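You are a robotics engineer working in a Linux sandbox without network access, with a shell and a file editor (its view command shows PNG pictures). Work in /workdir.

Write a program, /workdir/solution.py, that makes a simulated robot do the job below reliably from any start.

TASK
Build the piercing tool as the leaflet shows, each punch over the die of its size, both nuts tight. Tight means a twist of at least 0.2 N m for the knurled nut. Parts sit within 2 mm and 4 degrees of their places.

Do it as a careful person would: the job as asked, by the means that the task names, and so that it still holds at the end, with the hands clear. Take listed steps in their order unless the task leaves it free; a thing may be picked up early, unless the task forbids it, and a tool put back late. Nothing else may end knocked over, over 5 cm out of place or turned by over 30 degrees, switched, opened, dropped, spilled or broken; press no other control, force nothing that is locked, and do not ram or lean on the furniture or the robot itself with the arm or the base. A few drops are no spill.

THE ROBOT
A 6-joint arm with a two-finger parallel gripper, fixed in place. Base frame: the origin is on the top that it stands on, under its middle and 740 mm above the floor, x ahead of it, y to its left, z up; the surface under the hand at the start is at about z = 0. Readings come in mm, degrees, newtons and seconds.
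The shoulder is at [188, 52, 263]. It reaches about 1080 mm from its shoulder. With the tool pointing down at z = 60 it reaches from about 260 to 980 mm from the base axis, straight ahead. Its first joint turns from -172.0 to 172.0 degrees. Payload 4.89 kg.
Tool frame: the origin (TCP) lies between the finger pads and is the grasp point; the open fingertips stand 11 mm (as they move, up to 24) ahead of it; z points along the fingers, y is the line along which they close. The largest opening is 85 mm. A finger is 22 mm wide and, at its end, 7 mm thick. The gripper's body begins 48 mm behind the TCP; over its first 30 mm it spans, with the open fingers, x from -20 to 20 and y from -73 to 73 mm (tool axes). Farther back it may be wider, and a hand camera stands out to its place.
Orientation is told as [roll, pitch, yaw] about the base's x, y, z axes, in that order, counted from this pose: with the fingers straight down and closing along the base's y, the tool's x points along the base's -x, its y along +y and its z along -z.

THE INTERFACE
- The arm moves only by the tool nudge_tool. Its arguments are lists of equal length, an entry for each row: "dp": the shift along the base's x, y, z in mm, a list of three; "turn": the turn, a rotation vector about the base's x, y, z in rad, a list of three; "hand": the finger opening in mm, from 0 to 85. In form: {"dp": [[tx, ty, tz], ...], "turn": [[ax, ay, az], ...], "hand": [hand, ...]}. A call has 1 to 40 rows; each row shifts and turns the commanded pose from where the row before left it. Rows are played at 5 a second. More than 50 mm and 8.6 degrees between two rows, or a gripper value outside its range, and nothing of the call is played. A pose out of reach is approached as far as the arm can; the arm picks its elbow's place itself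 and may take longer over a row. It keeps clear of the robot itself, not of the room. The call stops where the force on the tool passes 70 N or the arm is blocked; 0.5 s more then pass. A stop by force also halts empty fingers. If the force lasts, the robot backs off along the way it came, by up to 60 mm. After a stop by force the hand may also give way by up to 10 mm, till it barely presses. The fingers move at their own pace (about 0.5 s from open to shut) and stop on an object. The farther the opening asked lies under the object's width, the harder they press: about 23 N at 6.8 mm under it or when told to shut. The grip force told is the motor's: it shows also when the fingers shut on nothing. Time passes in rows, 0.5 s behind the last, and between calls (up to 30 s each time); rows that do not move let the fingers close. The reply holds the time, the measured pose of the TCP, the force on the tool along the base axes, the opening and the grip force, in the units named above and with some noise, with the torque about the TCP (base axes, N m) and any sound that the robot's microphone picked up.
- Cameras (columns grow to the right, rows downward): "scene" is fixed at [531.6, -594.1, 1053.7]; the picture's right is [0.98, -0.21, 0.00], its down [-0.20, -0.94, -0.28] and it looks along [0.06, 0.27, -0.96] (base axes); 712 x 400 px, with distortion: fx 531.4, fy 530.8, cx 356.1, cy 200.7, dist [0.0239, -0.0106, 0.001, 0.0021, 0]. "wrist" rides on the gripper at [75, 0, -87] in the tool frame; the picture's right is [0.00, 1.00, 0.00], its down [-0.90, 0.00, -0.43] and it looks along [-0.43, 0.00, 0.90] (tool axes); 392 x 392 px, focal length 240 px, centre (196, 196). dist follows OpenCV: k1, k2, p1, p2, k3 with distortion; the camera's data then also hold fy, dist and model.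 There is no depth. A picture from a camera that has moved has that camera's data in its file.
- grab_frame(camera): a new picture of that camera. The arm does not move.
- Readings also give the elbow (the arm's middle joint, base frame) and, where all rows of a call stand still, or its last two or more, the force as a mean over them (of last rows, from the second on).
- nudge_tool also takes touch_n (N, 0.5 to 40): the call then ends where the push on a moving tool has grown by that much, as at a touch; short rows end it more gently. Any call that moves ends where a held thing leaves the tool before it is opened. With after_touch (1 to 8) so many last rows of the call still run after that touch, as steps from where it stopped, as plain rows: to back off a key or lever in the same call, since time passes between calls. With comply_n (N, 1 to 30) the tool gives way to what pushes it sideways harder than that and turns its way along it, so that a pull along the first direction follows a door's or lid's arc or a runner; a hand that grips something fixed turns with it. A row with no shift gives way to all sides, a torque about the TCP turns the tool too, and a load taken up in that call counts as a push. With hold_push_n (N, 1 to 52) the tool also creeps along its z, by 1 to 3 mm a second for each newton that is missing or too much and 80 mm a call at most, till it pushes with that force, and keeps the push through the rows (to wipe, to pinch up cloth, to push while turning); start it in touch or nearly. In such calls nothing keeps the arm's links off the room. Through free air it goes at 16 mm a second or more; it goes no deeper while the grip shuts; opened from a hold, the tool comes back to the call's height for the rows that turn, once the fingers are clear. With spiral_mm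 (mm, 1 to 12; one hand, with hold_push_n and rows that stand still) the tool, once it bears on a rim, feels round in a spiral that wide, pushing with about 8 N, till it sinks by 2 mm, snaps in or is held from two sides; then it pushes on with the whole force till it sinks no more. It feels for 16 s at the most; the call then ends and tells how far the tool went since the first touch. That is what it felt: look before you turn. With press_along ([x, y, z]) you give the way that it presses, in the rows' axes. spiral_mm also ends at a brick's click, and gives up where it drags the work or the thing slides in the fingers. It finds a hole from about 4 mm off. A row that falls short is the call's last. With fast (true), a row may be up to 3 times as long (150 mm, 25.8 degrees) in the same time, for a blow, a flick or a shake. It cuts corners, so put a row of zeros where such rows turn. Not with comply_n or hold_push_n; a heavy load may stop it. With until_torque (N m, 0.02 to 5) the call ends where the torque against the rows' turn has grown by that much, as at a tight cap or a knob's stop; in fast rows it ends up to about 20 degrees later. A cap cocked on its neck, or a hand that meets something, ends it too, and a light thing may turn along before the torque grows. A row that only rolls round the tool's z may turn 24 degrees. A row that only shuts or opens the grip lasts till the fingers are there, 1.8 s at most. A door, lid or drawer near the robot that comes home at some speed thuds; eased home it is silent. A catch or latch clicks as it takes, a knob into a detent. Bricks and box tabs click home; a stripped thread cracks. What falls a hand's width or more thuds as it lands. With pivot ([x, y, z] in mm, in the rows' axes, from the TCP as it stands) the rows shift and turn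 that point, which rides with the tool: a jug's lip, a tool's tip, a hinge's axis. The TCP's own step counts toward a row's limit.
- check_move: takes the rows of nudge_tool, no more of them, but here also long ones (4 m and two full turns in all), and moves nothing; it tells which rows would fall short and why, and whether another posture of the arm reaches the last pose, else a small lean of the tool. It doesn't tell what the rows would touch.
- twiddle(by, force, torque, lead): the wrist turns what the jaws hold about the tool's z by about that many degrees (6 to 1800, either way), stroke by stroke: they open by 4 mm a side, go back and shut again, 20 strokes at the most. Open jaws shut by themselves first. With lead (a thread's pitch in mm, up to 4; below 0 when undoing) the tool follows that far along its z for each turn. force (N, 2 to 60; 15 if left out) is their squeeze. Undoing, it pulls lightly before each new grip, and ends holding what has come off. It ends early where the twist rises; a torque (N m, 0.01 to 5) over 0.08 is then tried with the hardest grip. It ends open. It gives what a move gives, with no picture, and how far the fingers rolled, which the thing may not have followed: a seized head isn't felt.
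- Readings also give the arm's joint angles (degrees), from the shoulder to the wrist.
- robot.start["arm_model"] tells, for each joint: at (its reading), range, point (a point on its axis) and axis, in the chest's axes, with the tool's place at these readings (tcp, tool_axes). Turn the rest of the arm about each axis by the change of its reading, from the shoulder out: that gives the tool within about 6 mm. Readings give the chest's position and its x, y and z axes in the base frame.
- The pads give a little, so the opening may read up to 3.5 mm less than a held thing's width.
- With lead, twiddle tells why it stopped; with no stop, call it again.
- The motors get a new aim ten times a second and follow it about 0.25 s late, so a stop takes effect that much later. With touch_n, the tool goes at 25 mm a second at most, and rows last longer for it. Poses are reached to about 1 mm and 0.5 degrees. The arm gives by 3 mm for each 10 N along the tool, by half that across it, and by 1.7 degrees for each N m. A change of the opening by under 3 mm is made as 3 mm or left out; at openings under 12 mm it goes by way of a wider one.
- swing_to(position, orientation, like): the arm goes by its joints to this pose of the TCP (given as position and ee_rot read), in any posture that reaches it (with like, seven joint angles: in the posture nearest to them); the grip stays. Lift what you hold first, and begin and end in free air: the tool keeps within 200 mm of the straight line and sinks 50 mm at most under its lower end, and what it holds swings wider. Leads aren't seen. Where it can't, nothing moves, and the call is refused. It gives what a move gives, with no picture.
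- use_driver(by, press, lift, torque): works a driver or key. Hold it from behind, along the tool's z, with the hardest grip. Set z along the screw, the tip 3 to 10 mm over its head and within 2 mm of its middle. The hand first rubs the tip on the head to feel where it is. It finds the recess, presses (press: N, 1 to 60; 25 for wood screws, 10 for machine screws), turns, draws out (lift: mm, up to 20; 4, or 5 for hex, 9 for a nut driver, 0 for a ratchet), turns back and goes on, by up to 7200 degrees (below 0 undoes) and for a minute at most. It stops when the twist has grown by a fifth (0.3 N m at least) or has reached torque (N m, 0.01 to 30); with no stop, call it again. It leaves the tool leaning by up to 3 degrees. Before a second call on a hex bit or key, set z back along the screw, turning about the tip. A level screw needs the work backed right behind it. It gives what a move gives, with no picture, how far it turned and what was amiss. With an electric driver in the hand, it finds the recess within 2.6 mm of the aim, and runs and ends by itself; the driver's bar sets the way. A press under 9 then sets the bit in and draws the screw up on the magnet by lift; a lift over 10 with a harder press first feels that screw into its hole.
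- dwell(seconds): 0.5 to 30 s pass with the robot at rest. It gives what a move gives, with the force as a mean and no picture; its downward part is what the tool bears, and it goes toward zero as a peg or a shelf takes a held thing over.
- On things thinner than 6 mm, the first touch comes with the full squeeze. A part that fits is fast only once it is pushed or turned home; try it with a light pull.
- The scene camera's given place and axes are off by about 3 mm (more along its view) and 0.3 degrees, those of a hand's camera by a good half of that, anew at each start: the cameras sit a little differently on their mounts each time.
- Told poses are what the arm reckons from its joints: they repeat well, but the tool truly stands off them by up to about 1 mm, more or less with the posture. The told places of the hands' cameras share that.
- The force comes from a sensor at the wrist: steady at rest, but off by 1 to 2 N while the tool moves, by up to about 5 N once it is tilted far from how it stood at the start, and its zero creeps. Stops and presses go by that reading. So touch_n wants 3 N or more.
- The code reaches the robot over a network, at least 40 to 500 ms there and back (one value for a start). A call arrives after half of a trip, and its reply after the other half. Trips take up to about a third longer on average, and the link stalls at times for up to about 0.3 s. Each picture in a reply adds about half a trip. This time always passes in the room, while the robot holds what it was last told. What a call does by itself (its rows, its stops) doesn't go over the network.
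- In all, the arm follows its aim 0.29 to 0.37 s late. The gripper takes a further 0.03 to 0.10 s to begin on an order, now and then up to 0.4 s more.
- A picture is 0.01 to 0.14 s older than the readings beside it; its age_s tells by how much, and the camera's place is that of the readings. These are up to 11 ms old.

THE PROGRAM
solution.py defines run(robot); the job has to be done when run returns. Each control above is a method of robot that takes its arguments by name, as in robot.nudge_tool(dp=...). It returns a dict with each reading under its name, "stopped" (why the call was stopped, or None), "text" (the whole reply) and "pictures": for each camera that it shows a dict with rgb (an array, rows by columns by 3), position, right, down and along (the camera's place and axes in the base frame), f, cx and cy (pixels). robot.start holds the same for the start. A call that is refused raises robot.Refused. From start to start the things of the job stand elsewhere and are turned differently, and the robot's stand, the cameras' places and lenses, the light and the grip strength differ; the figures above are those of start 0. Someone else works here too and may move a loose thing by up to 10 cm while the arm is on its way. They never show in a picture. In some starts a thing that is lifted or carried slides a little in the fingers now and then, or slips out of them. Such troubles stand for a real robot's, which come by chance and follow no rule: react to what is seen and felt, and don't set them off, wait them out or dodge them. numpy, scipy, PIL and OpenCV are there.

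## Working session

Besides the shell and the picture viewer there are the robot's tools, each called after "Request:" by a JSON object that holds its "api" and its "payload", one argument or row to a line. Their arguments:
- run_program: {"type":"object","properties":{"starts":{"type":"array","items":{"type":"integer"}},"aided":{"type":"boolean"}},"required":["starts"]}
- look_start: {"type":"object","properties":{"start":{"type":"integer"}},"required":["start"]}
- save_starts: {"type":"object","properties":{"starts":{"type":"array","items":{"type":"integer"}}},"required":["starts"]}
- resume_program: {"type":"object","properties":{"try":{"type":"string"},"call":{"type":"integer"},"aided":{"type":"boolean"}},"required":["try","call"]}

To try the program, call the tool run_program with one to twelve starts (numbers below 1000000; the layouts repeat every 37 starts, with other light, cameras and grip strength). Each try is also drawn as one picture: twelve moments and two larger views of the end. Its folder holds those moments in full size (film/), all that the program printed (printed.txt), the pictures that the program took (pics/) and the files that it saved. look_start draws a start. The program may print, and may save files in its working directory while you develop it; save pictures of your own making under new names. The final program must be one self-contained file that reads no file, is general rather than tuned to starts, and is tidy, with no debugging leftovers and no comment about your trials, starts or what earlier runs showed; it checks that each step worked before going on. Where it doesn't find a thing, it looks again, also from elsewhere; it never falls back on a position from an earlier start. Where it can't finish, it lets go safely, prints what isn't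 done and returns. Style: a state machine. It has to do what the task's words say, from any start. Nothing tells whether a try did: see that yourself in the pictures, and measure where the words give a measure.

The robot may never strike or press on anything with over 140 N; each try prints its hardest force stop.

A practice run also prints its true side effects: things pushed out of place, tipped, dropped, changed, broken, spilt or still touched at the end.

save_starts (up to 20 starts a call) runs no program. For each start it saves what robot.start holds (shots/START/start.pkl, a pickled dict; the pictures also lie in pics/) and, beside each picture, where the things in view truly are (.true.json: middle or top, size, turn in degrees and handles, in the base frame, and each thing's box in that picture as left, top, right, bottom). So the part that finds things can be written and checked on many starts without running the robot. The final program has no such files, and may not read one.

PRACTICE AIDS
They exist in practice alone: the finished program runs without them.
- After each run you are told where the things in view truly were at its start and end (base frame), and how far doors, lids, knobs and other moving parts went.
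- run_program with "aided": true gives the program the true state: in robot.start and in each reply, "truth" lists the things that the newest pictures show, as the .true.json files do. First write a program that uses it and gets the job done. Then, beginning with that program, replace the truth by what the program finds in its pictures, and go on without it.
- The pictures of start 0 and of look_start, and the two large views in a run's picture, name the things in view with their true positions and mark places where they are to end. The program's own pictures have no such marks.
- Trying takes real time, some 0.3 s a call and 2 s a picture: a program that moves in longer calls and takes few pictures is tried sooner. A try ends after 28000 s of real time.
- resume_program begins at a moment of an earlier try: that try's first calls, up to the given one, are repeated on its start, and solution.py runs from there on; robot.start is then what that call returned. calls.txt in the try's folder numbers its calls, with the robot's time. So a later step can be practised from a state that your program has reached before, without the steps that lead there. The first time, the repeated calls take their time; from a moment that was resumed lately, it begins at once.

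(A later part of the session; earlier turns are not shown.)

```bash
cd /workdir && cat src/e_grips.py
```

```text
# ---------------------------------------------------------------- grips

LEANS = (0, 10, -10, 20, -20, 30, -30, 38, -38, 45, -45, 55, -55, 90, -90)
WIDE, NARROW = 14.0, 8.0
DRAW = 30.0
EASY_REACH = 770.0
LEAFLET_RANGE = (-150.0, 330.0)     # how far to either side of the bolster the leaflet may be put


@dataclass
class Grip:
    """Where the tool takes a part, how that then lies in its frame, and whether it can be seated so."""

    tool: np.ndarray
    held: np.ndarray
    opening: float
    direct: bool
    cost: float


def grip_frame(width, hold, lean=0, depth=np.inf):
    """The leaning tool in the frame of a part of that width.

    The fingers' lowest corner is at the hold, and their leading one at most the depth past the axis.
    """
    corner = FINGER_HALF * (np.cos(np.radians(lean)) + abs(np.sin(np.radians(lean))))
    return (shift(np.sign(lean) * max(corner - depth, 0), 0, hold + corner) @ turn("y", lean) @ TOOL_DOWN
            @ shift(z=FINGER_HALF - fingertip(width)))


def purchase(shape, tool):
    """How many mm of a round part the pads bear on, for a tool pose in its frame."""
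    heights = np.arange(shape.neck, shape.height - min(shape.chamfer, 1), 0.25)
    x, _, z = apply(inverse(tool), heights[:, None] * UP).T
    return 0.25 * np.sum((np.abs(x) < FINGER_HALF) & (np.abs(z - fingertip(shape.width) + 18) < 18))


def grip_frames(part, lean):
    """The tool poses in a part's frame that give a firm hold with that lean, and what speaks against them."""
    shape = part.shape
    if isinstance(shape, Plate):
        spots = [(0, hold, rank) for rank, hold in enumerate(shape.holds)]
        spots += [(x, shape.holds[0], 12 + abs(x) / 3) for x in (-12, 12, -24, 24) if abs(lean) < 25]
        return [(spin @ grip_frame(shape.width, hold, lean), cost)
                for x, hold, cost in spots for spin in spun(shift(x), (0, 180))]
    way, holds = (shape.flipped, (1.5,)) if part.pose[2, 2] < -0.7 else (np.eye(4), shape.holds)
    depths = (np.inf, shape.radius - 1.3) if lean else (np.inf,)
    frames = [(way @ grip_frame(shape.width, hold, lean, depth), rank + 2 * shallow)
              for rank, hold in enumerate(holds) for shallow, depth in enumerate(depths)]
    return [(tool, cost + max(7 - purchase(shape, tool), 0)) for tool, cost in frames if purchase(shape, tool) > 3]


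def rests(held):
    """The poses in which a held part may be set down: upright, lying or, failing these, as it hangs."""
    shape = held.shape
    hanging = Thing(shape, TOOL_DOWN @ held.pose)
    poses = list(shape.rests) if held.score > LOST else []
    poses += [moved(hanging.pose, -np.r_[hanging.middle[:2], hanging.floor])]
    drops = [max(1.5 - underside(pose @ inverse(held.pose), shape.width + NARROW), 0) for pose in poses]
    return [moved(pose, drop * UP) for pose, drop in zip(poses, drops) if drop < 4 or pose is poses[-1]]


def load_of(solids):
    """Points (as balls without radius) that fill out the solids."""
    grids = [apply(solid.pose, np.stack(np.meshgrid(
        *(np.linspace(-half, half, int(half / 8) + 2) for half in solid.half)), -1).reshape(-1, 3))
        for solid in solids]
    return [np.c_[grid, np.zeros(len(grid))] for grid in grids]


def drawbacks(poses, opening, obstacles, roll=None, least=0.8):
    """What speaks against tool poses that are reached from above; infinite where they lack the least gap."""
    poses = np.reshape(poses, (-1, 4, 4))
    cost = np.zeros(len(poses))
    for rise in (0, 0.4 * DRAW, DRAW):
        fits = np.isfinite(cost)
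        table = gaps(shift(z=rise) @ poses[fits], opening, obstacles)
        cost[fits] += np.where(table.min(1) > least, (np.maximum(7 - table, 0) ** 2).sum(1) / 15, np.inf)
    joints = posture(poses)[0]
    margin = np.minimum(joints - JOINT_LOW, JOINT_HIGH - joints).min(1)
    return cost + 4 * ramp(-margin, -18, 0) + (0 if roll is None else np.abs(joints[:, 5] - roll) / 150)


def placings(held, places, obstacles, roll=None, least=-1.2):
    """Those of the places where a held thing can be put, with their costs, best first."""
    tools = [place @ inverse(held.pose) for place in places]
    costs = drawbacks(tools, held.shape.width + NARROW, obstacles, roll, least)
    return [(places[k], costs[k]) for k in np.argsort(costs) if np.isfinite(costs[k])]


def onward_cost(part, held, place, obstacles):
    """Whether a part held so can be seated, and the cost of that or of first setting it down better."""
    ways = placings(held, place @ held.shape.twins, obstacles, least=0.8)
    if ways:
        return True, ways[0][1]
    stands, *lies = (underside(rest @ inverse(held.pose), held.shape.width) > 1 for rest in held.shape.rests)
    up = part.pose[2, 2]
    return False, 25 if stands else 35 if any(lies) and up < -0.4 else 50 if up < 0.7 else np.inf


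def grips(part, place, obstacles, roll, leans=LEANS):
    """The ways to take a part that is to go to that place, best first."""
    shape, found = part.shape, []
    spins = part.pose[None]
    if isinstance(shape, Turned):
        spins = part.pose @ shape.twins
        spins = spins[(np.abs(spins[:, 2, 1]) < 0.14) & ((spins[:, 2, 2] > -0.7) | (shape.neck > 0))]
    for lean in leans:
        if sum(grip.direct and grip.cost < abs(lean) / 8 + 3 for grip in found) >= 2:
            break
        for tool, cost in grip_frames(part, lean):
            wide, narrow = (drawbacks(spins @ tool, shape.width + gap, obstacles + part.solids, roll)
                            for gap in (WIDE, NARROW))
            costs = np.minimum(wide, narrow + 1) + abs(lean) / 8 + cost
            if np.isfinite(costs).any():
                direct, onward = onward_cost(part, Thing(shape, inverse(tool)), place, obstacles)
                openings = shape.width + np.where(wide < narrow + 1, WIDE, NARROW)
                found += [Grip(spins[k] @ tool, inverse(tool), openings[k], direct, costs[k] + onward)
                          for k in np.flatnonzero(np.isfinite(costs + onward))]
    return sorted(found, key=lambda grip: grip.cost)


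def bare_spots(spots, shape, obstacles, hand):
    """The few spots that leave most room round a part and are easy to reach, best first."""
    free = np.min([solid.distance(spots + 10 * UP) for solid in obstacles + STAND], 0)
    far = np.linalg.norm((spots - SHOULDER)[:, :2], axis=1)
    merit = (np.minimum(free, 70 + shape.width) - 0.3 * np.maximum(np.maximum(far - EASY_REACH, 430 - far), 0)
             - 0.02 * np.linalg.norm(spots - hand[:3, 3], axis=1))
    chosen = []
    while len(chosen) < 5:
        chosen.append(spots[merit.argmax()])
        merit -= 25 * ramp(-np.linalg.norm(spots - chosen[-1], axis=1), -90, -30)
    return chosen


def layings(held, spots, seat, obstacles, roll):
    """Places for a held part on these spots, best first; if it has to lie, then so that a leaning hand can take it."""
    def cost(way):
        onward = grips(Thing(held.shape, way[0]), seat, obstacles, roll, (45, -45))
        return way[1] + (onward[0].cost if onward else 100)

    places = []
    for rest in rests(held):
        ways = [placings(held, spun(shift(*spot), ALL_ROUND[::2]) @ rest, obstacles, roll, 0.8) for spot in spots]
        if rest[2, 2] < 0.7 and not places:
            places += [place for place, _ in sorted(sum(ways, []), key=cost)[:10]]
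        else:
            places += [place for some in ways for place, _ in some[:2]]
    return places


def can_pinch(part):
    """Whether a part lies on its side and is short enough to be pinched by its ends."""
    return abs(part.pose[2, 2]) < 0.8 and isinstance(part.shape, Turned) and part.shape.height < 60


def escapes(part, pinch, obstacles, towards):
    """The shifts that slide a part into the open, best first; one that could roll has to go along its axis."""
    rim = np.vstack([solid.hull() for solid in part.solids])
    points = np.vstack([rim, *((rim + np.roll(rim, k, 0)) / 2 for k in range(1, 8))])
    points[:, 2] = part.middle[2]
    solids = [solid for solid in [*obstacles, *STAND] if solid.hull()[:, 2].max() > part.floor + 3]

    def merit(step):
        way, far = np.linspace(0, 1, 9), np.linalg.norm(step)
        free = np.array([min(solid.distance(points + t * step).min() for solid in solids) for t in way])
        rubbing = min(free[0], 3) - (free + 0.05 * far * way).min()
        beyond = np.linalg.norm((part.middle + step - SHOULDER)[:2]) - EASY_REACH
        return (min(free[-1], 30) - 3 * max(rubbing, 0) - 0.3 * max(beyond, 0)
                - 0.1 * far + 0.04 * step @ unit(towards - part.middle))

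    rolls = abs(part.pose[2, 2]) < 0.5 and not pinch
    ahead, ways = (unit(part.pose[:3, 2] * (1, 1, 0)), (0, 180)) if rolls else (np.eye(3)[0], ALL_ROUND)
    steps = [apply(turn("z", way), far * ahead) for way in ways for far in (30, 55, 80, 110, 140)]
    return sorted(steps, key=merit, reverse=True)


def drags(part, pinch, opening, step, obstacles, roll):
    """Tool poses that make that step with the fingertips at a part's ends, or on top of it; best first."""
    top = part.middle[2] + part.shape.height / 2 if part.pose[2, 2] > 0.9 else part.ceiling
    spins, hands = ALL_ROUND, [grip_frame(opening, top)]
    if pinch:
        spins, hands = (90, 270), [grip_frame(part.shape.height, part.floor + 1, lean) for lean in LEANS[:11]]
    axis = turn("z", np.degrees(np.arctan2(part.pose[1, 2], part.pose[0, 2])))
    spins = spun(shift(*part.middle[:2]) @ axis, spins)
    ways = [(offset, hand) for offset in (0, 4, -4, 7, -7) for hand in hands]
    tools = np.vstack([spins @ shift(offset) @ hand for offset, hand in ways])
    costs = np.repeat([abs(offset) + angle(hand[:3, 2], -UP) / 8 for offset, hand in ways], len(spins))
    for share in np.linspace(0, 1, int(np.linalg.norm(step) / 35) + 2):
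        fits = np.isfinite(costs)
        costs[fits] += drawbacks(shift(*share * step) @ tools[fits], opening, obstacles, roll)
    return [tools[k] for k in np.argsort(costs) if np.isfinite(costs[k])]


def leaflet_places(leaflet, bolster, obstacles):
    """The leaflet's place and those to which it can be slid along the bench, nearest first."""
    def free(place):
        return min(solid.distance(points).min() for solid in placed(LEAFLET.solids, place))

    points = np.vstack(load_of(obstacles + STAND))[:, :3]
    here = (inverse(bolster.pose) @ leaflet.pose)[0, 3]
    places, need = [leaflet.pose], min(free(leaflet.pose) - 1, 10)
    for end in LEAFLET_RANGE:
        way = straight(leaflet.pose, moved(leaflet.pose, (end - here) * bolster.pose[:3, 0]), 20)
        places += takewhile(lambda place: free(place) > need, way)
    return sorted(places, key=lambda place: apart(place, leaflet.pose))


def hover(tool, opening, height, obstacles):
    """The pose over a grip from which the hand, clear of that height, looks at the part."""
    rise = max(TRAVEL_GAP, height + 22) - underside(tool, opening)
    return raised(moved(tool, np.clip(rise, 0, DRAW) * UP), tool[2, 3] + rise, opening, obstacles)
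```

```bash
cd /workdir && cp solution.py tmp/v055_clean.py && rm -rf tmp/src_v055 && cp -r src tmp/src_v055 && df -h /workdir | tail -1
```

```text
/dev/vda        252G   13G   69G  15% /
```

Request:
{"api": "run_program", "payload": {
  "starts": [174,175,176,177,178,179,180,181,182,183,190,201]
}}

```text
start 174: the program ran to its end; ended at 1058 s after 466 calls; force stops 0; side effects: none; picture: runs/055_start174/film.png
truly, at the start (base frame, mm): guide pillar middle [750.0, -240.0, 48.0], turned 0.0 degrees; guide pillar middle [795.0, -240.0, 48.0], turned 0.0 degrees; small die bush middle [682.0, -375.0, 9.0], turned 35.0 degrees; medium die bush middle [547.0, -480.0, 9.0], turned 8.0 degrees; large die bush middle [673.0, -223.0, 9.0], turned -121.0 degrees; die plate middle [268.0, -283.0, 15.0], turned -1.0 degrees; stripper plate middle [270.0, -446.0, 15.0], turned 0.0 degrees; die spring middle [612.0, -423.0, 15.0], turned 76.0 degrees; die spring middle [870.0, -439.0, 15.0], turned -67.0 degrees; punch plate middle [539.0, -202.0, 19.0], turned 12.0 degrees; small punch middle [885.0, -240.0, 31.0], turned 0.0 degrees; medium punch middle [749.0, -381.0, 27.0], turned -74.0 degrees; large punch middle [563.0, -409.0, 27.0], turned 68.0 degrees; backing plate middle [244.0, -377.0, 12.0], turned -1.0 degrees; knurled nut middle [887.0, -349.0, 9.0], turned -132.0 degrees; knurled nut middle [725.0, -334.0, 9.0], turned 12.0 degrees
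truly, at the end (base frame, mm): guide pillar middle [478.0, -330.0, 48.0], turned -34.0 degrees; guide pillar middle [622.0, -330.0, 48.0], turned -11.0 degrees; die plate middle [550.0, -330.0, 27.0], turned 0.0 degrees; stripper plate middle [550.0, -330.0, 36.0], turned 0.0 degrees; punch plate middle [550.0, -330.0, 90.0], turned 0.0 degrees; backing plate middle [550.0, -329.0, 94.0], turned 0.0 degrees; knurled nut middle [504.0, -330.0, 108.0], turned -154.0 degrees; knurled nut middle [596.0, -330.0, 108.0], turned 90.0 degrees; tool bolster middle [550.0, -330.0, 11.0], turned 0.0 degrees; piercing tool leaflet middle [483.0, -28.0, 133.0], turned 5.0 degrees
aim: stopped in row 1: the held thing left the tool; the commanded pose is now the measured one
aim: stopped in row 6: the held thing left the tool; the commanded pose is now the measured one
stage: stopped in row 4: the held thing left the tool; the commanded pose is now the measured one
aim: stopped in row 4: the held thing left the tool; the commanded pose is now the measured one
The piercing tool is built and both nuts are tight.

start 175: the program ran to its end; ended at 1259 s after 416 calls; force stops 0; side effects: none; picture: runs/055_start175/film.png
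truly, at the start (base frame, mm): guide pillar middle [750.0, -240.0, 48.0], turned 0.0 degrees; guide pillar middle [795.0, -240.0, 48.0], turned 0.0 degrees; small die bush middle [692.0, -171.0, 9.0], turned -151.0 degrees; medium die bush middle [475.0, -251.0, 9.0], turned 5.0 degrees; large die bush middle [439.0, -185.0, 9.0], turned 165.0 degrees; die plate middle [270.0, -298.0, 15.0], turned 0.0 degrees; stripper plate middle [270.0, -446.0, 15.0], turned 0.0 degrees; die spring middle [814.0, -305.0, 15.0], turned 90.0 degrees; die spring middle [638.0, -429.0, 15.0], turned 144.0 degrees; punch plate middle [270.0, -224.0, 29.0], turned 0.0 degrees; small punch middle [885.0, -240.0, 31.0], turned 0.0 degrees; medium punch middle [843.0, -423.0, 27.0], turned -157.0 degrees; large punch middle [994.0, -286.0, 27.0], turned -90.0 degrees; backing plate middle [464.0, -449.0, 5.0], turned -14.0 degrees; knurled nut middle [599.0, -243.0, 9.0], turned 86.0 degrees; knurled nut middle [941.0, -106.0, 9.0], turned 134.0 degrees
truly, at the end (base frame, mm): guide pillar middle [622.0, -330.0, 48.0], turned -12.0 degrees; guide pillar middle [478.0, -330.0, 48.0], turned -34.0 degrees; die plate middle [550.0, -330.0, 27.0], turned 0.0 degrees; stripper plate middle [550.0, -330.0, 36.0], turned -1.0 degrees; die spring middle [478.0, -329.0, 56.0], turned 143.0 degrees; punch plate middle [550.0, -330.0, 90.0], turned 0.0 degrees; backing plate middle [550.0, -330.0, 94.0], turned 0.0 degrees; knurled nut middle [596.0, -330.0, 108.0], turned -7.0 degrees; knurled nut middle [504.0, -330.0, 108.0], turned 101.0 degrees; tool bolster middle [550.0, -330.0, 11.0], turned 0.0 degrees; piercing tool leaflet middle [533.0, -20.0, 133.0], turned 2.0 degrees
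tighten: the nut is not tight yet
tighten: the nut is not tight yet
tighten: the nut is not tight yet
The piercing tool is built and both nuts are tight.

start 176: the program ran to its end; ended at 1409 s after 515 calls; force stops 0; side effects: none; picture: runs/055_start176/film.png
truly, at the start (base frame, mm): guide pillar middle [750.0, -240.0, 48.0], turned 0.0 degrees; guide pillar middle [795.0, -240.0, 48.0], turned 0.0 degrees; small die bush middle [922.0, -375.0, 9.0], turned -150.0 degrees; medium die bush middle [806.0, -376.0, 9.0], turned -154.0 degrees; large die bush middle [926.0, -323.0, 9.0], turned 69.0 degrees; die plate middle [270.0, -298.0, 15.0], turned 0.0 degrees; stripper plate middle [270.0, -446.0, 15.0], turned 0.0 degrees; die spring middle [702.0, -318.0, 15.0], turned 14.0 degrees; die spring middle [862.0, -413.0, 15.0], turned 154.0 degrees; punch plate middle [317.0, -188.0, 28.0], turned 165.0 degrees; small punch middle [885.0, -240.0, 31.0], turned 0.0 degrees; medium punch middle [839.0, -478.0, 27.0], turned -48.0 degrees; large punch middle [638.0, -412.0, 27.0], turned -70.0 degrees; backing plate middle [225.0, -367.0, 15.0], turned -8.0 degrees; knurled nut middle [781.0, -433.0, 9.0], turned 117.0 degrees; knurled nut middle [865.0, -175.0, 9.0], turned 62.0 degrees
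truly, at the end (base frame, mm): guide pillar middle [478.0, -330.0, 48.0], turned -31.0 degrees; guide pillar middle [622.0, -330.0, 48.0], turned -12.0 degrees; die plate middle [550.0, -330.0, 27.0], turned 0.0 degrees; stripper plate middle [550.0, -330.0, 36.0], turned 0.0 degrees; punch plate middle [550.0, -330.0, 90.0], turned 0.0 degrees; backing plate middle [550.0, -330.0, 94.0], turned 0.0 degrees; knurled nut middle [596.0, -330.0, 108.0], turned 75.0 degrees; knurled nut middle [504.0, -330.0, 108.0], turned 18.0 degrees; tool bolster middle [550.0, -330.0, 11.0], turned 0.0 degrees; piercing tool leaflet middle [492.0, -21.0, 133.0], turned 7.0 degrees
aim: stopped in row 1: the held thing left the tool; the commanded pose is now the measured one
aim: stopped in row 4: the held thing left the tool; the commanded pose is now the measured one
aim: stopped in row 24: the held thing left the tool; the commanded pose is now the measured one
sight: the punch plate is not as it was
aim: stopped in row 1: the held thing left the tool; the commanded pose is now the measured one
sight: the knurled nut is not as it was
sight: the knurled nut is not as it was
sight: the knurled nut is not as it was
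sight: the knurled nut is not as it was
tighten: the nut is not tight yet
tighten: the nut is not tight yet
tighten: the nut is not tight yet
tighten: the nut is not tight yet
tighten: the nut is not tight yet
The piercing tool is built and both nuts are tight.

start 177: the program ran to its end; ended at 928 s after 402 calls; force stops 0; side effects: none; picture: runs/055_start177/film.png
truly, at the start (base frame, mm): guide pillar middle [750.0, -240.0, 48.0], turned 0.0 degrees; guide pillar middle [795.0, -240.0, 48.0], turned 0.0 degrees; small die bush middle [697.0, -340.0, 9.0], turned 107.0 degrees; medium die bush middle [909.0, -190.0, 9.0], turned -73.0 degrees; large die bush middle [402.0, -327.0, 9.0], turned 77.0 degrees; die plate middle [270.0, -298.0, 15.0], turned 0.0 degrees; stripper plate middle [270.0, -446.0, 15.0], turned 0.0 degrees; die spring middle [557.0, -234.0, 15.0], turned 64.0 degrees; die spring middle [560.0, -435.0, 15.0], turned 126.0 degrees; punch plate middle [285.0, -183.0, 28.0], turned -8.0 degrees; small punch middle [885.0, -240.0, 31.0], turned 0.0 degrees; medium punch middle [793.0, -472.0, 27.0], turned -130.0 degrees; large punch middle [761.0, -369.0, 27.0], turned 119.0 degrees; backing plate middle [270.0, -372.0, 15.0], turned 0.0 degrees; knurled nut middle [612.0, -174.0, 9.0], turned -70.0 degrees; knurled nut middle [630.0, -231.0, 9.0], turned -61.0 degrees
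truly, at the end (base frame, mm): guide pillar middle [622.0, -330.0, 48.0], turned -13.0 degrees; guide pillar middle [478.0, -330.0, 48.0], turned -34.0 degrees; die plate middle [550.0, -330.0, 27.0], turned 0.0 degrees; stripper plate middle [550.0, -330.0, 36.0], turned 0.0 degrees; die spring middle [623.0, -331.0, 56.0], turned 63.0 degrees; punch plate middle [550.0, -330.0, 90.0], turned 0.0 degrees; backing plate middle [550.0, -330.0, 94.0], turned 0.0 degrees; knurled nut middle [504.0, -330.0, 108.0], turned -109.0 degrees; knurled nut middle [596.0, -330.0, 108.0], turned -118.0 degrees; tool bolster middle [550.0, -330.0, 11.0], turned 0.0 degrees; piercing tool leaflet middle [513.0, 7.0, 133.0], turned 3.0 degrees
pick: the fingers missed the knurled nut
sight: the knurled nut is not as it was
The piercing tool is built and both nuts are tight.

start 178: the program ran to its end; ended at 1389 s after 432 calls; force stops 0; side effects: none; picture: runs/055_start178/film.png
truly, at the start (base frame, mm): guide pillar middle [240.0, -350.0, 48.0], turned 90.0 degrees; guide pillar middle [240.0, -305.0, 48.0], turned 90.0 degrees; small die bush middle [389.0, -223.0, 9.0], turned -56.0 degrees; medium die bush middle [370.0, -395.0, 9.0], turned 26.0 degrees; large die bush middle [486.0, -559.0, 9.0], turned -49.0 degrees; die plate middle [307.0, -833.0, 15.0], turned 92.0 degrees; stripper plate middle [446.0, -830.0, 15.0], turned 90.0 degrees; die spring middle [150.0, -421.0, 15.0], turned -102.0 degrees; die spring middle [301.0, -181.0, 15.0], turned 48.0 degrees; punch plate middle [224.0, -830.0, 29.0], turned 90.0 degrees; small punch middle [240.0, -215.0, 31.0], turned 90.0 degrees; medium punch middle [450.0, -236.0, 27.0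], turned -72.0 degrees; large punch middle [341.0, -308.0, 27.0], turned -13.0 degrees; backing plate middle [372.0, -830.0, 15.0], turned 90.0 degrees; knurled nut middle [425.0, -148.0, 9.0], turned 76.0 degrees; knurled nut middle [393.0, -308.0, 9.0], turned 31.0 degrees
truly, at the end (base frame, mm): guide pillar middle [330.0, -622.0, 48.0], turned 90.0 degrees; guide pillar middle [331.0, -478.0, 48.0], turned 92.0 degrees; die plate middle [330.0, -550.0, 27.0], turned 90.0 degrees; stripper plate middle [330.0, -550.0, 36.0], turned 90.0 degrees; punch plate middle [330.0, -549.0, 90.0], turned 90.0 degrees; backing plate middle [331.0, -549.0, 94.0], turned 90.0 degrees; knurled nut middle [330.0, -503.0, 108.0], turned 3.0 degrees; knurled nut middle [331.0, -595.0, 108.0], turned -58.0 degrees; tool bolster middle [330.0, -550.0, 11.0], turned 90.0 degrees; piercing tool leaflet middle [20.0, -610.0, 133.0], turned 90.0 degrees
tighten: the nut is not tight yet
tighten: the nut is not tight yet
tighten: the nut is not tight yet
tighten: the nut is not tight yet
The piercing tool is built and both nuts are tight.

start 179: the program ran to its end; ended at 1094 s after 459 calls; force stops 0; side effects: none; picture: runs/055_start179/film.png
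truly, at the start (base frame, mm): guide pillar middle [750.0, -190.0, 48.0], turned 0.0 degrees; guide pillar middle [795.0, -190.0, 48.0], turned 0.0 degrees; small die bush middle [735.0, -114.0, 9.0], turned -113.0 degrees; medium die bush middle [555.0, -375.0, 9.0], turned 11.0 degrees; large die bush middle [802.0, -280.0, 9.0], turned 35.0 degrees; die plate middle [273.0, -235.0, 15.0], turned 1.0 degrees; stripper plate middle [270.0, -396.0, 15.0], turned 0.0 degrees; die spring middle [974.0, -262.0, 15.0], turned 98.0 degrees; die spring middle [733.0, -382.0, 15.0], turned -91.0 degrees; punch plate middle [324.0, -145.0, 29.0], turned 9.0 degrees; small punch middle [885.0, -190.0, 31.0], turned 0.0 degrees; medium punch middle [893.0, -328.0, 27.0], turned -178.0 degrees; large punch middle [735.0, -318.0, 27.0], turned 149.0 degrees; backing plate middle [270.0, -322.0, 15.0], turned 0.0 degrees; knurled nut middle [890.0, -113.0, 9.0], turned -31.0 degrees; knurled nut middle [980.0, -330.0, 9.0], turned 23.0 degrees
truly, at the end (base frame, mm): guide pillar middle [478.0, -280.0, 48.0], turned 34.0 degrees; guide pillar middle [622.0, -280.0, 48.0], turned -12.0 degrees; die plate middle [550.0, -280.0, 27.0], turned 0.0 degrees; stripper plate middle [550.0, -280.0, 36.0], turned 0.0 degrees; punch plate middle [550.0, -280.0, 90.0], turned 0.0 degrees; backing plate middle [551.0, -280.0, 94.0], turned 0.0 degrees; knurled nut middle [504.0, -280.0, 108.0], turned -69.0 degrees; knurled nut middle [596.0, -280.0, 108.0], turned -42.0 degrees; tool bolster middle [550.0, -280.0, 11.0], turned 0.0 degrees; piercing tool leaflet middle [544.0, 43.0, 133.0], turned 8.0 degrees
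aim: stopped in row 10: the held thing left the tool; the commanded pose is now the measured one
check: the guide pillar is not in its seat
aim: stopped in row 12: the held thing left the tool; the commanded pose is now the measured one
approach: the die plate is out of reach
approach: the die plate is out of reach
approach: the die plate is out of reach
The piercing tool is built and both nuts are tight.

start 180: the program ran to its end; ended at 1033 s after 415 calls; force stops 0; side effects: none; picture: runs/055_start180/film.png
truly, at the start (base frame, mm): guide pillar middle [240.0, -350.0, 48.0], turned 90.0 degrees; guide pillar middle [240.0, -305.0, 48.0], turned 90.0 degrees; small die bush middle [513.0, -308.0, 9.0], turned 56.0 degrees; medium die bush middle [244.0, -657.0, 9.0], turned 112.0 degrees; large die bush middle [460.0, -295.0, 9.0], turned -131.0 degrees; die plate middle [298.0, -830.0, 15.0], turned 90.0 degrees; stripper plate middle [446.0, -830.0, 15.0], turned 90.0 degrees; die spring middle [480.0, -364.0, 15.0], turned 127.0 degrees; die spring middle [167.0, -132.0, 15.0], turned -75.0 degrees; punch plate middle [224.0, -830.0, 29.0], turned 90.0 degrees; small punch middle [240.0, -215.0, 31.0], turned 90.0 degrees; medium punch middle [307.0, -407.0, 27.0], turned 158.0 degrees; large punch middle [246.0, -507.0, 27.0], turned -62.0 degrees; backing plate middle [466.0, -670.0, 5.0], turned -21.0 degrees; knurled nut middle [406.0, -249.0, 9.0], turned -4.0 degrees; knurled nut middle [360.0, -51.0, 9.0], turned -145.0 degrees
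truly, at the end (base frame, mm): guide pillar middle [330.0, -622.0, 48.0], turned 88.0 degrees; guide pillar middle [330.0, -478.0, 48.0], turned 91.0 degrees; die plate middle [330.0, -550.0, 27.0], turned 90.0 degrees; stripper plate middle [330.0, -550.0, 36.0], turned 90.0 degrees; punch plate middle [330.0, -549.0, 90.0], turned 90.0 degrees; backing plate middle [331.0, -550.0, 94.0], turned -91.0 degrees; knurled nut middle [330.0, -595.0, 108.0], turned -47.0 degrees; knurled nut middle [330.0, -503.0, 108.0], turned 123.0 degrees; tool bolster middle [330.0, -550.0, 11.0], turned 90.0 degrees; piercing tool leaflet middle [43.0, -447.0, 133.0], turned 91.0 degrees
The piercing tool is built and both nuts are tight.

start 181: the program ran to its end; ended at 906 s after 388 calls; force stops 0; side effects: none; picture: runs/055_start181/film.png
truly, at the start (base frame, mm): guide pillar middle [750.0, -240.0, 48.0], turned 0.0 degrees; guide pillar middle [795.0, -240.0, 48.0], turned 0.0 degrees; small die bush middle [1016.0, -280.0, 9.0], turned 17.0 degrees; medium die bush middle [584.0, -422.0, 9.0], turned 13.0 degrees; large die bush middle [642.0, -145.0, 9.0], turned -67.0 degrees; die plate middle [273.0, -309.0, 15.0], turned 1.0 degrees; stripper plate middle [270.0, -446.0, 15.0], turned 0.0 degrees; die spring middle [920.0, -390.0, 15.0], turned 52.0 degrees; die spring middle [842.0, -400.0, 15.0], turned 103.0 degrees; punch plate middle [310.0, -204.0, 29.0], turned -161.0 degrees; small punch middle [885.0, -240.0, 31.0], turned 0.0 degrees; medium punch middle [895.0, -295.0, 27.0], turned 129.0 degrees; large punch middle [892.0, -167.0, 27.0], turned 55.0 degrees; backing plate middle [479.0, -480.0, 5.0], turned 25.0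 degrees; knurled nut middle [901.0, -499.0, 9.0], turned 180.0 degrees; knurled nut middle [848.0, -337.0, 9.0], turned -163.0 degrees
truly, at the end (base frame, mm): guide pillar middle [622.0, -331.0, 48.0], turned -12.0 degrees; guide pillar middle [478.0, -330.0, 48.0], turned -34.0 degrees; die plate middle [550.0, -330.0, 27.0], turned 0.0 degrees; stripper plate middle [550.0, -330.0, 36.0], turned -1.0 degrees; punch plate middle [550.0, -330.0, 90.0], turned 0.0 degrees; backing plate middle [551.0, -331.0, 94.0], turned -1.0 degrees; knurled nut middle [596.0, -331.0, 108.0], turned 128.0 degrees; knurled nut middle [504.0, -330.0, 108.0], turned 177.0 degrees; tool bolster middle [550.0, -330.0, 11.0], turned 0.0 degrees; piercing tool leaflet middle [635.0, -7.0, 133.0], turned 0.0 degrees
The piercing tool is built and both nuts are tight.

start 182: the program ran to its end; ended at 1148 s after 438 calls; force stops 0; side effects: none; picture: runs/055_start182/film.png
truly, at the start (base frame, mm): guide pillar middle [750.0, -240.0, 48.0], turned 0.0 degrees; guide pillar middle [795.0, -240.0, 48.0], turned 0.0 degrees; small die bush middle [892.0, -191.0, 9.0], turned -150.0 degrees; medium die bush middle [641.0, -417.0, 9.0], turned 114.0 degrees; large die bush middle [863.0, -282.0, 9.0], turned 32.0 degrees; die plate middle [269.0, -296.0, 15.0], turned 0.0 degrees; stripper plate middle [270.0, -446.0, 15.0], turned 0.0 degrees; die spring middle [874.0, -465.0, 15.0], turned 67.0 degrees; die spring middle [740.0, -444.0, 15.0], turned 128.0 degrees; punch plate middle [270.0, -224.0, 29.0], turned 0.0 degrees; small punch middle [885.0, -240.0, 31.0], turned 0.0 degrees; medium punch middle [922.0, -294.0, 27.0], turned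 165.0 degrees; large punch middle [752.0, -164.0, 27.0], turned 127.0 degrees; backing plate middle [270.0, -372.0, 15.0], turned 0.0 degrees; knurled nut middle [797.0, -92.0, 9.0], turned 49.0 degrees; knurled nut middle [884.0, -112.0, 9.0], turned 59.0 degrees
truly, at the end (base frame, mm): guide pillar middle [622.0, -330.0, 48.0], turned -13.0 degrees; guide pillar middle [478.0, -330.0, 48.0], turned -34.0 degrees; die plate middle [550.0, -330.0, 27.0], turned 0.0 degrees; stripper plate middle [550.0, -330.0, 36.0], turned 0.0 degrees; punch plate middle [550.0, -330.0, 90.0], turned 0.0 degrees; backing plate middle [549.0, -330.0, 94.0], turned 0.0 degrees; knurled nut middle [596.0, -331.0, 108.0], turned -31.0 degrees; knurled nut middle [504.0, -330.0, 108.0], turned 28.0 degrees; tool bolster middle [550.0, -330.0, 11.0], turned 0.0 degrees; piercing tool leaflet middle [478.0, -52.0, 133.0], turned 13.0 degrees
pick: stopped in row 1: the held thing left the tool; the commanded pose is now the measured one
insert: the small die bush does not go home
aim: stopped in row 5: the held thing left the tool; the commanded pose is now the measured one
The piercing tool is built and both nuts are tight.

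start 183: the program ran to its end; ended at 1002 s after 413 calls; force stops 0; side effects: none; picture: runs/055_start183/film.png
truly, at the start (base frame, mm): guide pillar middle [240.0, -350.0, 48.0], turned 90.0 degrees; guide pillar middle [240.0, -305.0, 48.0], turned 90.0 degrees; small die bush middle [169.0, -388.0, 9.0], turned -155.0 degrees; medium die bush middle [187.0, -290.0, 9.0], turned 58.0 degrees; large die bush middle [283.0, -114.0, 9.0], turned -47.0 degrees; die plate middle [298.0, -830.0, 15.0], turned 90.0 degrees; stripper plate middle [446.0, -830.0, 15.0], turned 90.0 degrees; die spring middle [357.0, -341.0, 15.0], turned -87.0 degrees; die spring middle [293.0, -364.0, 15.0], turned 21.0 degrees; punch plate middle [150.0, -884.0, 25.0], turned -36.0 degrees; small punch middle [240.0, -215.0, 31.0], turned 90.0 degrees; medium punch middle [476.0, -143.0, 27.0], turned 128.0 degrees; large punch middle [364.0, -276.0, 27.0], turned -48.0 degrees; backing plate middle [461.0, -615.0, 5.0], turned -87.0 degrees; knurled nut middle [422.0, -515.0, 9.0], turned -101.0 degrees; knurled nut middle [193.0, -433.0, 9.0], turned 121.0 degrees
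truly, at the end (base frame, mm): guide pillar middle [330.0, -621.0, 48.0], turned 87.0 degrees; guide pillar middle [330.0, -477.0, 48.0], turned 91.0 degrees; die plate middle [330.0, -550.0, 27.0], turned 90.0 degrees; stripper plate middle [330.0, -549.0, 36.0], turned 90.0 degrees; punch plate middle [330.0, -549.0, 90.0], turned 90.0 degrees; backing plate middle [331.0, -549.0, 94.0], turned -90.0 degrees; knurled nut middle [330.0, -503.0, 108.0], turned -162.0 degrees; knurled nut middle [331.0, -595.0, 108.0], turned 111.0 degrees; tool bolster middle [330.0, -550.0, 11.0], turned 90.0 degrees; piercing tool leaflet middle [43.0, -478.0, 133.0], turned 91.0 degrees
The piercing tool is built and both nuts are tight.

start 190: the program ran to its end; ended at 1344 s after 522 calls; force stops 0; side effects: none; picture: runs/055_start190/film.png
truly, at the start (base frame, mm): guide pillar middle [750.0, -240.0, 48.0], turned 0.0 degrees; guide pillar middle [795.0, -240.0, 48.0], turned 0.0 degrees; small die bush middle [629.0, -254.0, 9.0], turned -70.0 degrees; medium die bush middle [728.0, -395.0, 9.0], turned -5.0 degrees; large die bush middle [970.0, -479.0, 9.0], turned 79.0 degrees; die plate middle [268.0, -338.0, 15.0], turned 4.0 degrees; stripper plate middle [270.0, -446.0, 15.0], turned 0.0 degrees; die spring middle [848.0, -154.0, 15.0], turned -101.0 degrees; die spring middle [969.0, -315.0, 15.0], turned 125.0 degrees; punch plate middle [444.0, -216.0, 19.0], turned -166.0 degrees; small punch middle [885.0, -240.0, 31.0], turned 0.0 degrees; medium punch middle [1030.0, -383.0, 27.0], turned -16.0 degrees; large punch middle [735.0, -301.0, 27.0], turned -166.0 degrees; backing plate middle [594.0, -467.0, 5.0], turned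 42.0 degrees; knurled nut middle [950.0, -376.0, 9.0], turned 48.0 degrees; knurled nut middle [772.0, -505.0, 9.0], turned 172.0 degrees
truly, at the end (base frame, mm): guide pillar middle [478.0, -330.0, 48.0], turned -34.0 degrees; guide pillar middle [622.0, -330.0, 48.0], turned -11.0 degrees; die plate middle [550.0, -330.0, 27.0], turned 0.0 degrees; stripper plate middle [550.0, -330.0, 36.0], turned 0.0 degrees; punch plate middle [550.0, -330.0, 90.0], turned 0.0 degrees; backing plate middle [551.0, -330.0, 94.0], turned 0.0 degrees; knurled nut middle [596.0, -330.0, 108.0], turned 10.0 degrees; knurled nut middle [504.0, -330.0, 108.0], turned 160.0 degrees; piercing tool leaflet middle [451.0, -23.0, 133.0], turned 9.0 degrees; tool bolster middle [550.0, -330.0, 11.0], turned 0.0 degrees
approach: the large die bush is out of reach
insert: the knurled nut does not go home
insert: the knurled nut does not go home
insert: the knurled nut does not go home
insert: the knurled nut does not go home
insert: the knurled nut does not go home
The piercing tool is built and both nuts are tight.

start 201: the program ran to its end; ended at 910 s after 421 calls; force stops 0; side effects: none; picture: runs/055_start201/film.png
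truly, at the start (base frame, mm): guide pillar middle [750.0, -240.0, 48.0], turned 0.0 degrees; guide pillar middle [795.0, -240.0, 48.0], turned 0.0 degrees; small die bush middle [871.0, -315.0, 9.0], turned -97.0 degrees; medium die bush middle [1062.0, -221.0, 9.0], turned 2.0 degrees; large die bush middle [990.0, -143.0, 9.0], turned -22.0 degrees; die plate middle [268.0, -313.0, 15.0], turned 0.0 degrees; stripper plate middle [270.0, -446.0, 15.0], turned 0.0 degrees; die spring middle [577.0, -250.0, 15.0], turned 103.0 degrees; die spring middle [879.0, -431.0, 15.0], turned 29.0 degrees; punch plate middle [270.0, -224.0, 29.0], turned 0.0 degrees; small punch middle [885.0, -240.0, 31.0], turned 0.0 degrees; medium punch middle [721.0, -417.0, 27.0], turned 132.0 degrees; large punch middle [683.0, -468.0, 27.0], turned -100.0 degrees; backing plate middle [270.0, -372.0, 15.0], turned 0.0 degrees; knurled nut middle [861.0, -166.0, 9.0], turned -40.0 degrees; knurled nut middle [925.0, -303.0, 9.0], turned 89.0 degrees
truly, at the end (base frame, mm): guide pillar middle [622.0, -330.0, 48.0], turned -13.0 degrees; guide pillar middle [478.0, -330.0, 48.0], turned -33.0 degrees; die plate middle [550.0, -330.0, 27.0], turned 0.0 degrees; stripper plate middle [550.0, -330.0, 36.0], turned 0.0 degrees; punch plate middle [549.0, -330.0, 90.0], turned 0.0 degrees; backing plate middle [549.0, -330.0, 94.0], turned 0.0 degrees; knurled nut middle [503.0, -330.0, 108.0], turned -96.0 degrees; knurled nut middle [595.0, -331.0, 108.0], turned 32.0 degrees; piercing tool leaflet middle [548.0, -12.0, 133.0], turned -3.0 degrees; tool bolster middle [550.0, -330.0, 11.0], turned 0.0 degrees
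approach: the medium die bush is out of reach
pick: the fingers missed the die spring
sight: the die spring is not as it was
The piercing tool is built and both nuts are tight.
```

```bash
cd /workdir && ls runs/055_start176 runs/055_start176/film && for s in 175 176 178; do echo == $s; grep -n -i twiddle runs/055_start$s/calls.txt | tail -14 | cut -c1-260; done
```

```text
runs/055_start176:
calls.txt
film
film.png
pics
printed.txt
solution.py

runs/055_start176/film:
00_0s.png
01_31s.png
02_83s.png
03_121s.png
04_172s.png
05_240s.png
06_383s.png
07_527s.png
08_720s.png
09_949s.png
10_1202s.png
11_1409s.png
== 175
325:325 574.6 s twiddle
326:326 596.8 s twiddle
348:348 685.2 s twiddle
349:349 748.2 s twiddle
350:350 769.2 s twiddle
356:356 833.1 s twiddle
364:364 906.4 s twiddle
365:365 937.1 s twiddle
373:373 1007.2 s twiddle
374:374 1026.9 s twiddle
380:380 1060.0 s twiddle
386:386 1125.5 s twiddle
394:394 1163.1 s twiddle
400:400 1237.5 s twiddle
== 176
384:384 682.1 s twiddle
385:385 703.8 s twiddle
422:422 813.2 s twiddle
423:423 876.6 s twiddle
424:424 889.5 s twiddle
430:430 949.0 s twiddle
438:438 1017.9 s twiddle
446:446 1039.3 s twiddle
452:452 1073.5 s twiddle
458:458 1135.3 s twiddle
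466:466 1202.5 s twiddle
474:474 1233.5 s twiddle
480:480 1305.1 s twiddle
488:488 1374.6 s twiddle
== 178
323:323 607.2 s twiddle
324:324 671.2 s twiddle
346:346 770.0 s twiddle
347:347 834.3 s twiddle
348:348 856.4 s twiddle
354:354 902.8 s twiddle
360:360 968.5 s twiddle
368:368 1041.1 s twiddle
374:374 1105.3 s twiddle
382:382 1177.5 s twiddle
388:388 1234.3 s twiddle
396:396 1316.6 s twiddle
404:404 1340.9 s twiddle
```

View /workdir/runs/055_start190/film.png

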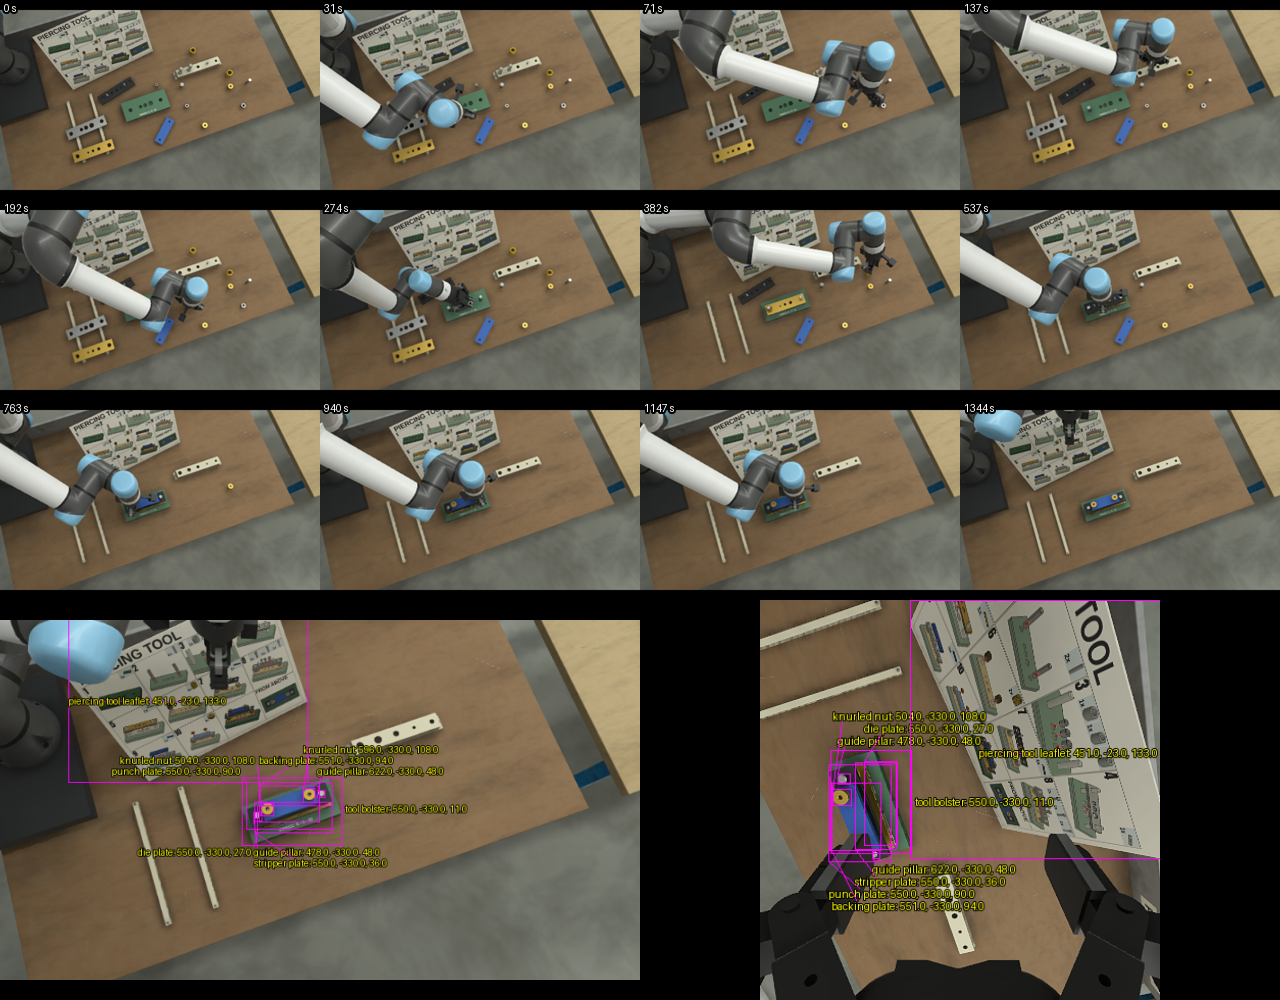

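```bash
cd /workdir && cat > t_ends.py <<'EOF'
# usage: t_ends.py run -> first and last film frames of each try, and the last wrist pictures
import sys,glob,cv2,numpy as np
runs=sorted(glob.glob(f'runs/{sys.argv[1]}_start*'))
def lab(im,s): im=im.copy(); cv2.putText(im,s,(4,16),0,0.55,(0,255,255),2); return im
ends=[];wr=[]
for r in runs:
    f=sorted(glob.glob(r+'/film/*.png')); a,b=cv2.imread(f[0]),cv2.imread(f[-1])
    ends.append(np.hstack([lab(cv2.resize(x,(400,225),interpolation=cv2.INTER_AREA),r.split('start')[1]) for x in (a,b)]))
    w=sorted(glob.glob(r+'/pics/*wrist.png')); wr.append(lab(cv2.imread(w[-1]),r.split('start')[1]))
while len(ends)%2: ends.append(ends[0]*0)
while len(wr)%4: wr.append(wr[0]*0)
cv2.imwrite('tmp/ends.png',np.vstack([np.hstack(ends[i:i+2]) for i in range(0,len(ends),2)]))
cv2.imwrite('tmp/wrists.png',np.vstack([np.hstack(wr[i:i+4]) for i in range(0,len(wr),4)]))
EOF
./py t_ends.py 055; ls runs/055_start176/pics | tail -5
```

```text
550_wrist.png
561_wrist.json
561_wrist.png
572_wrist.json
572_wrist.png
```

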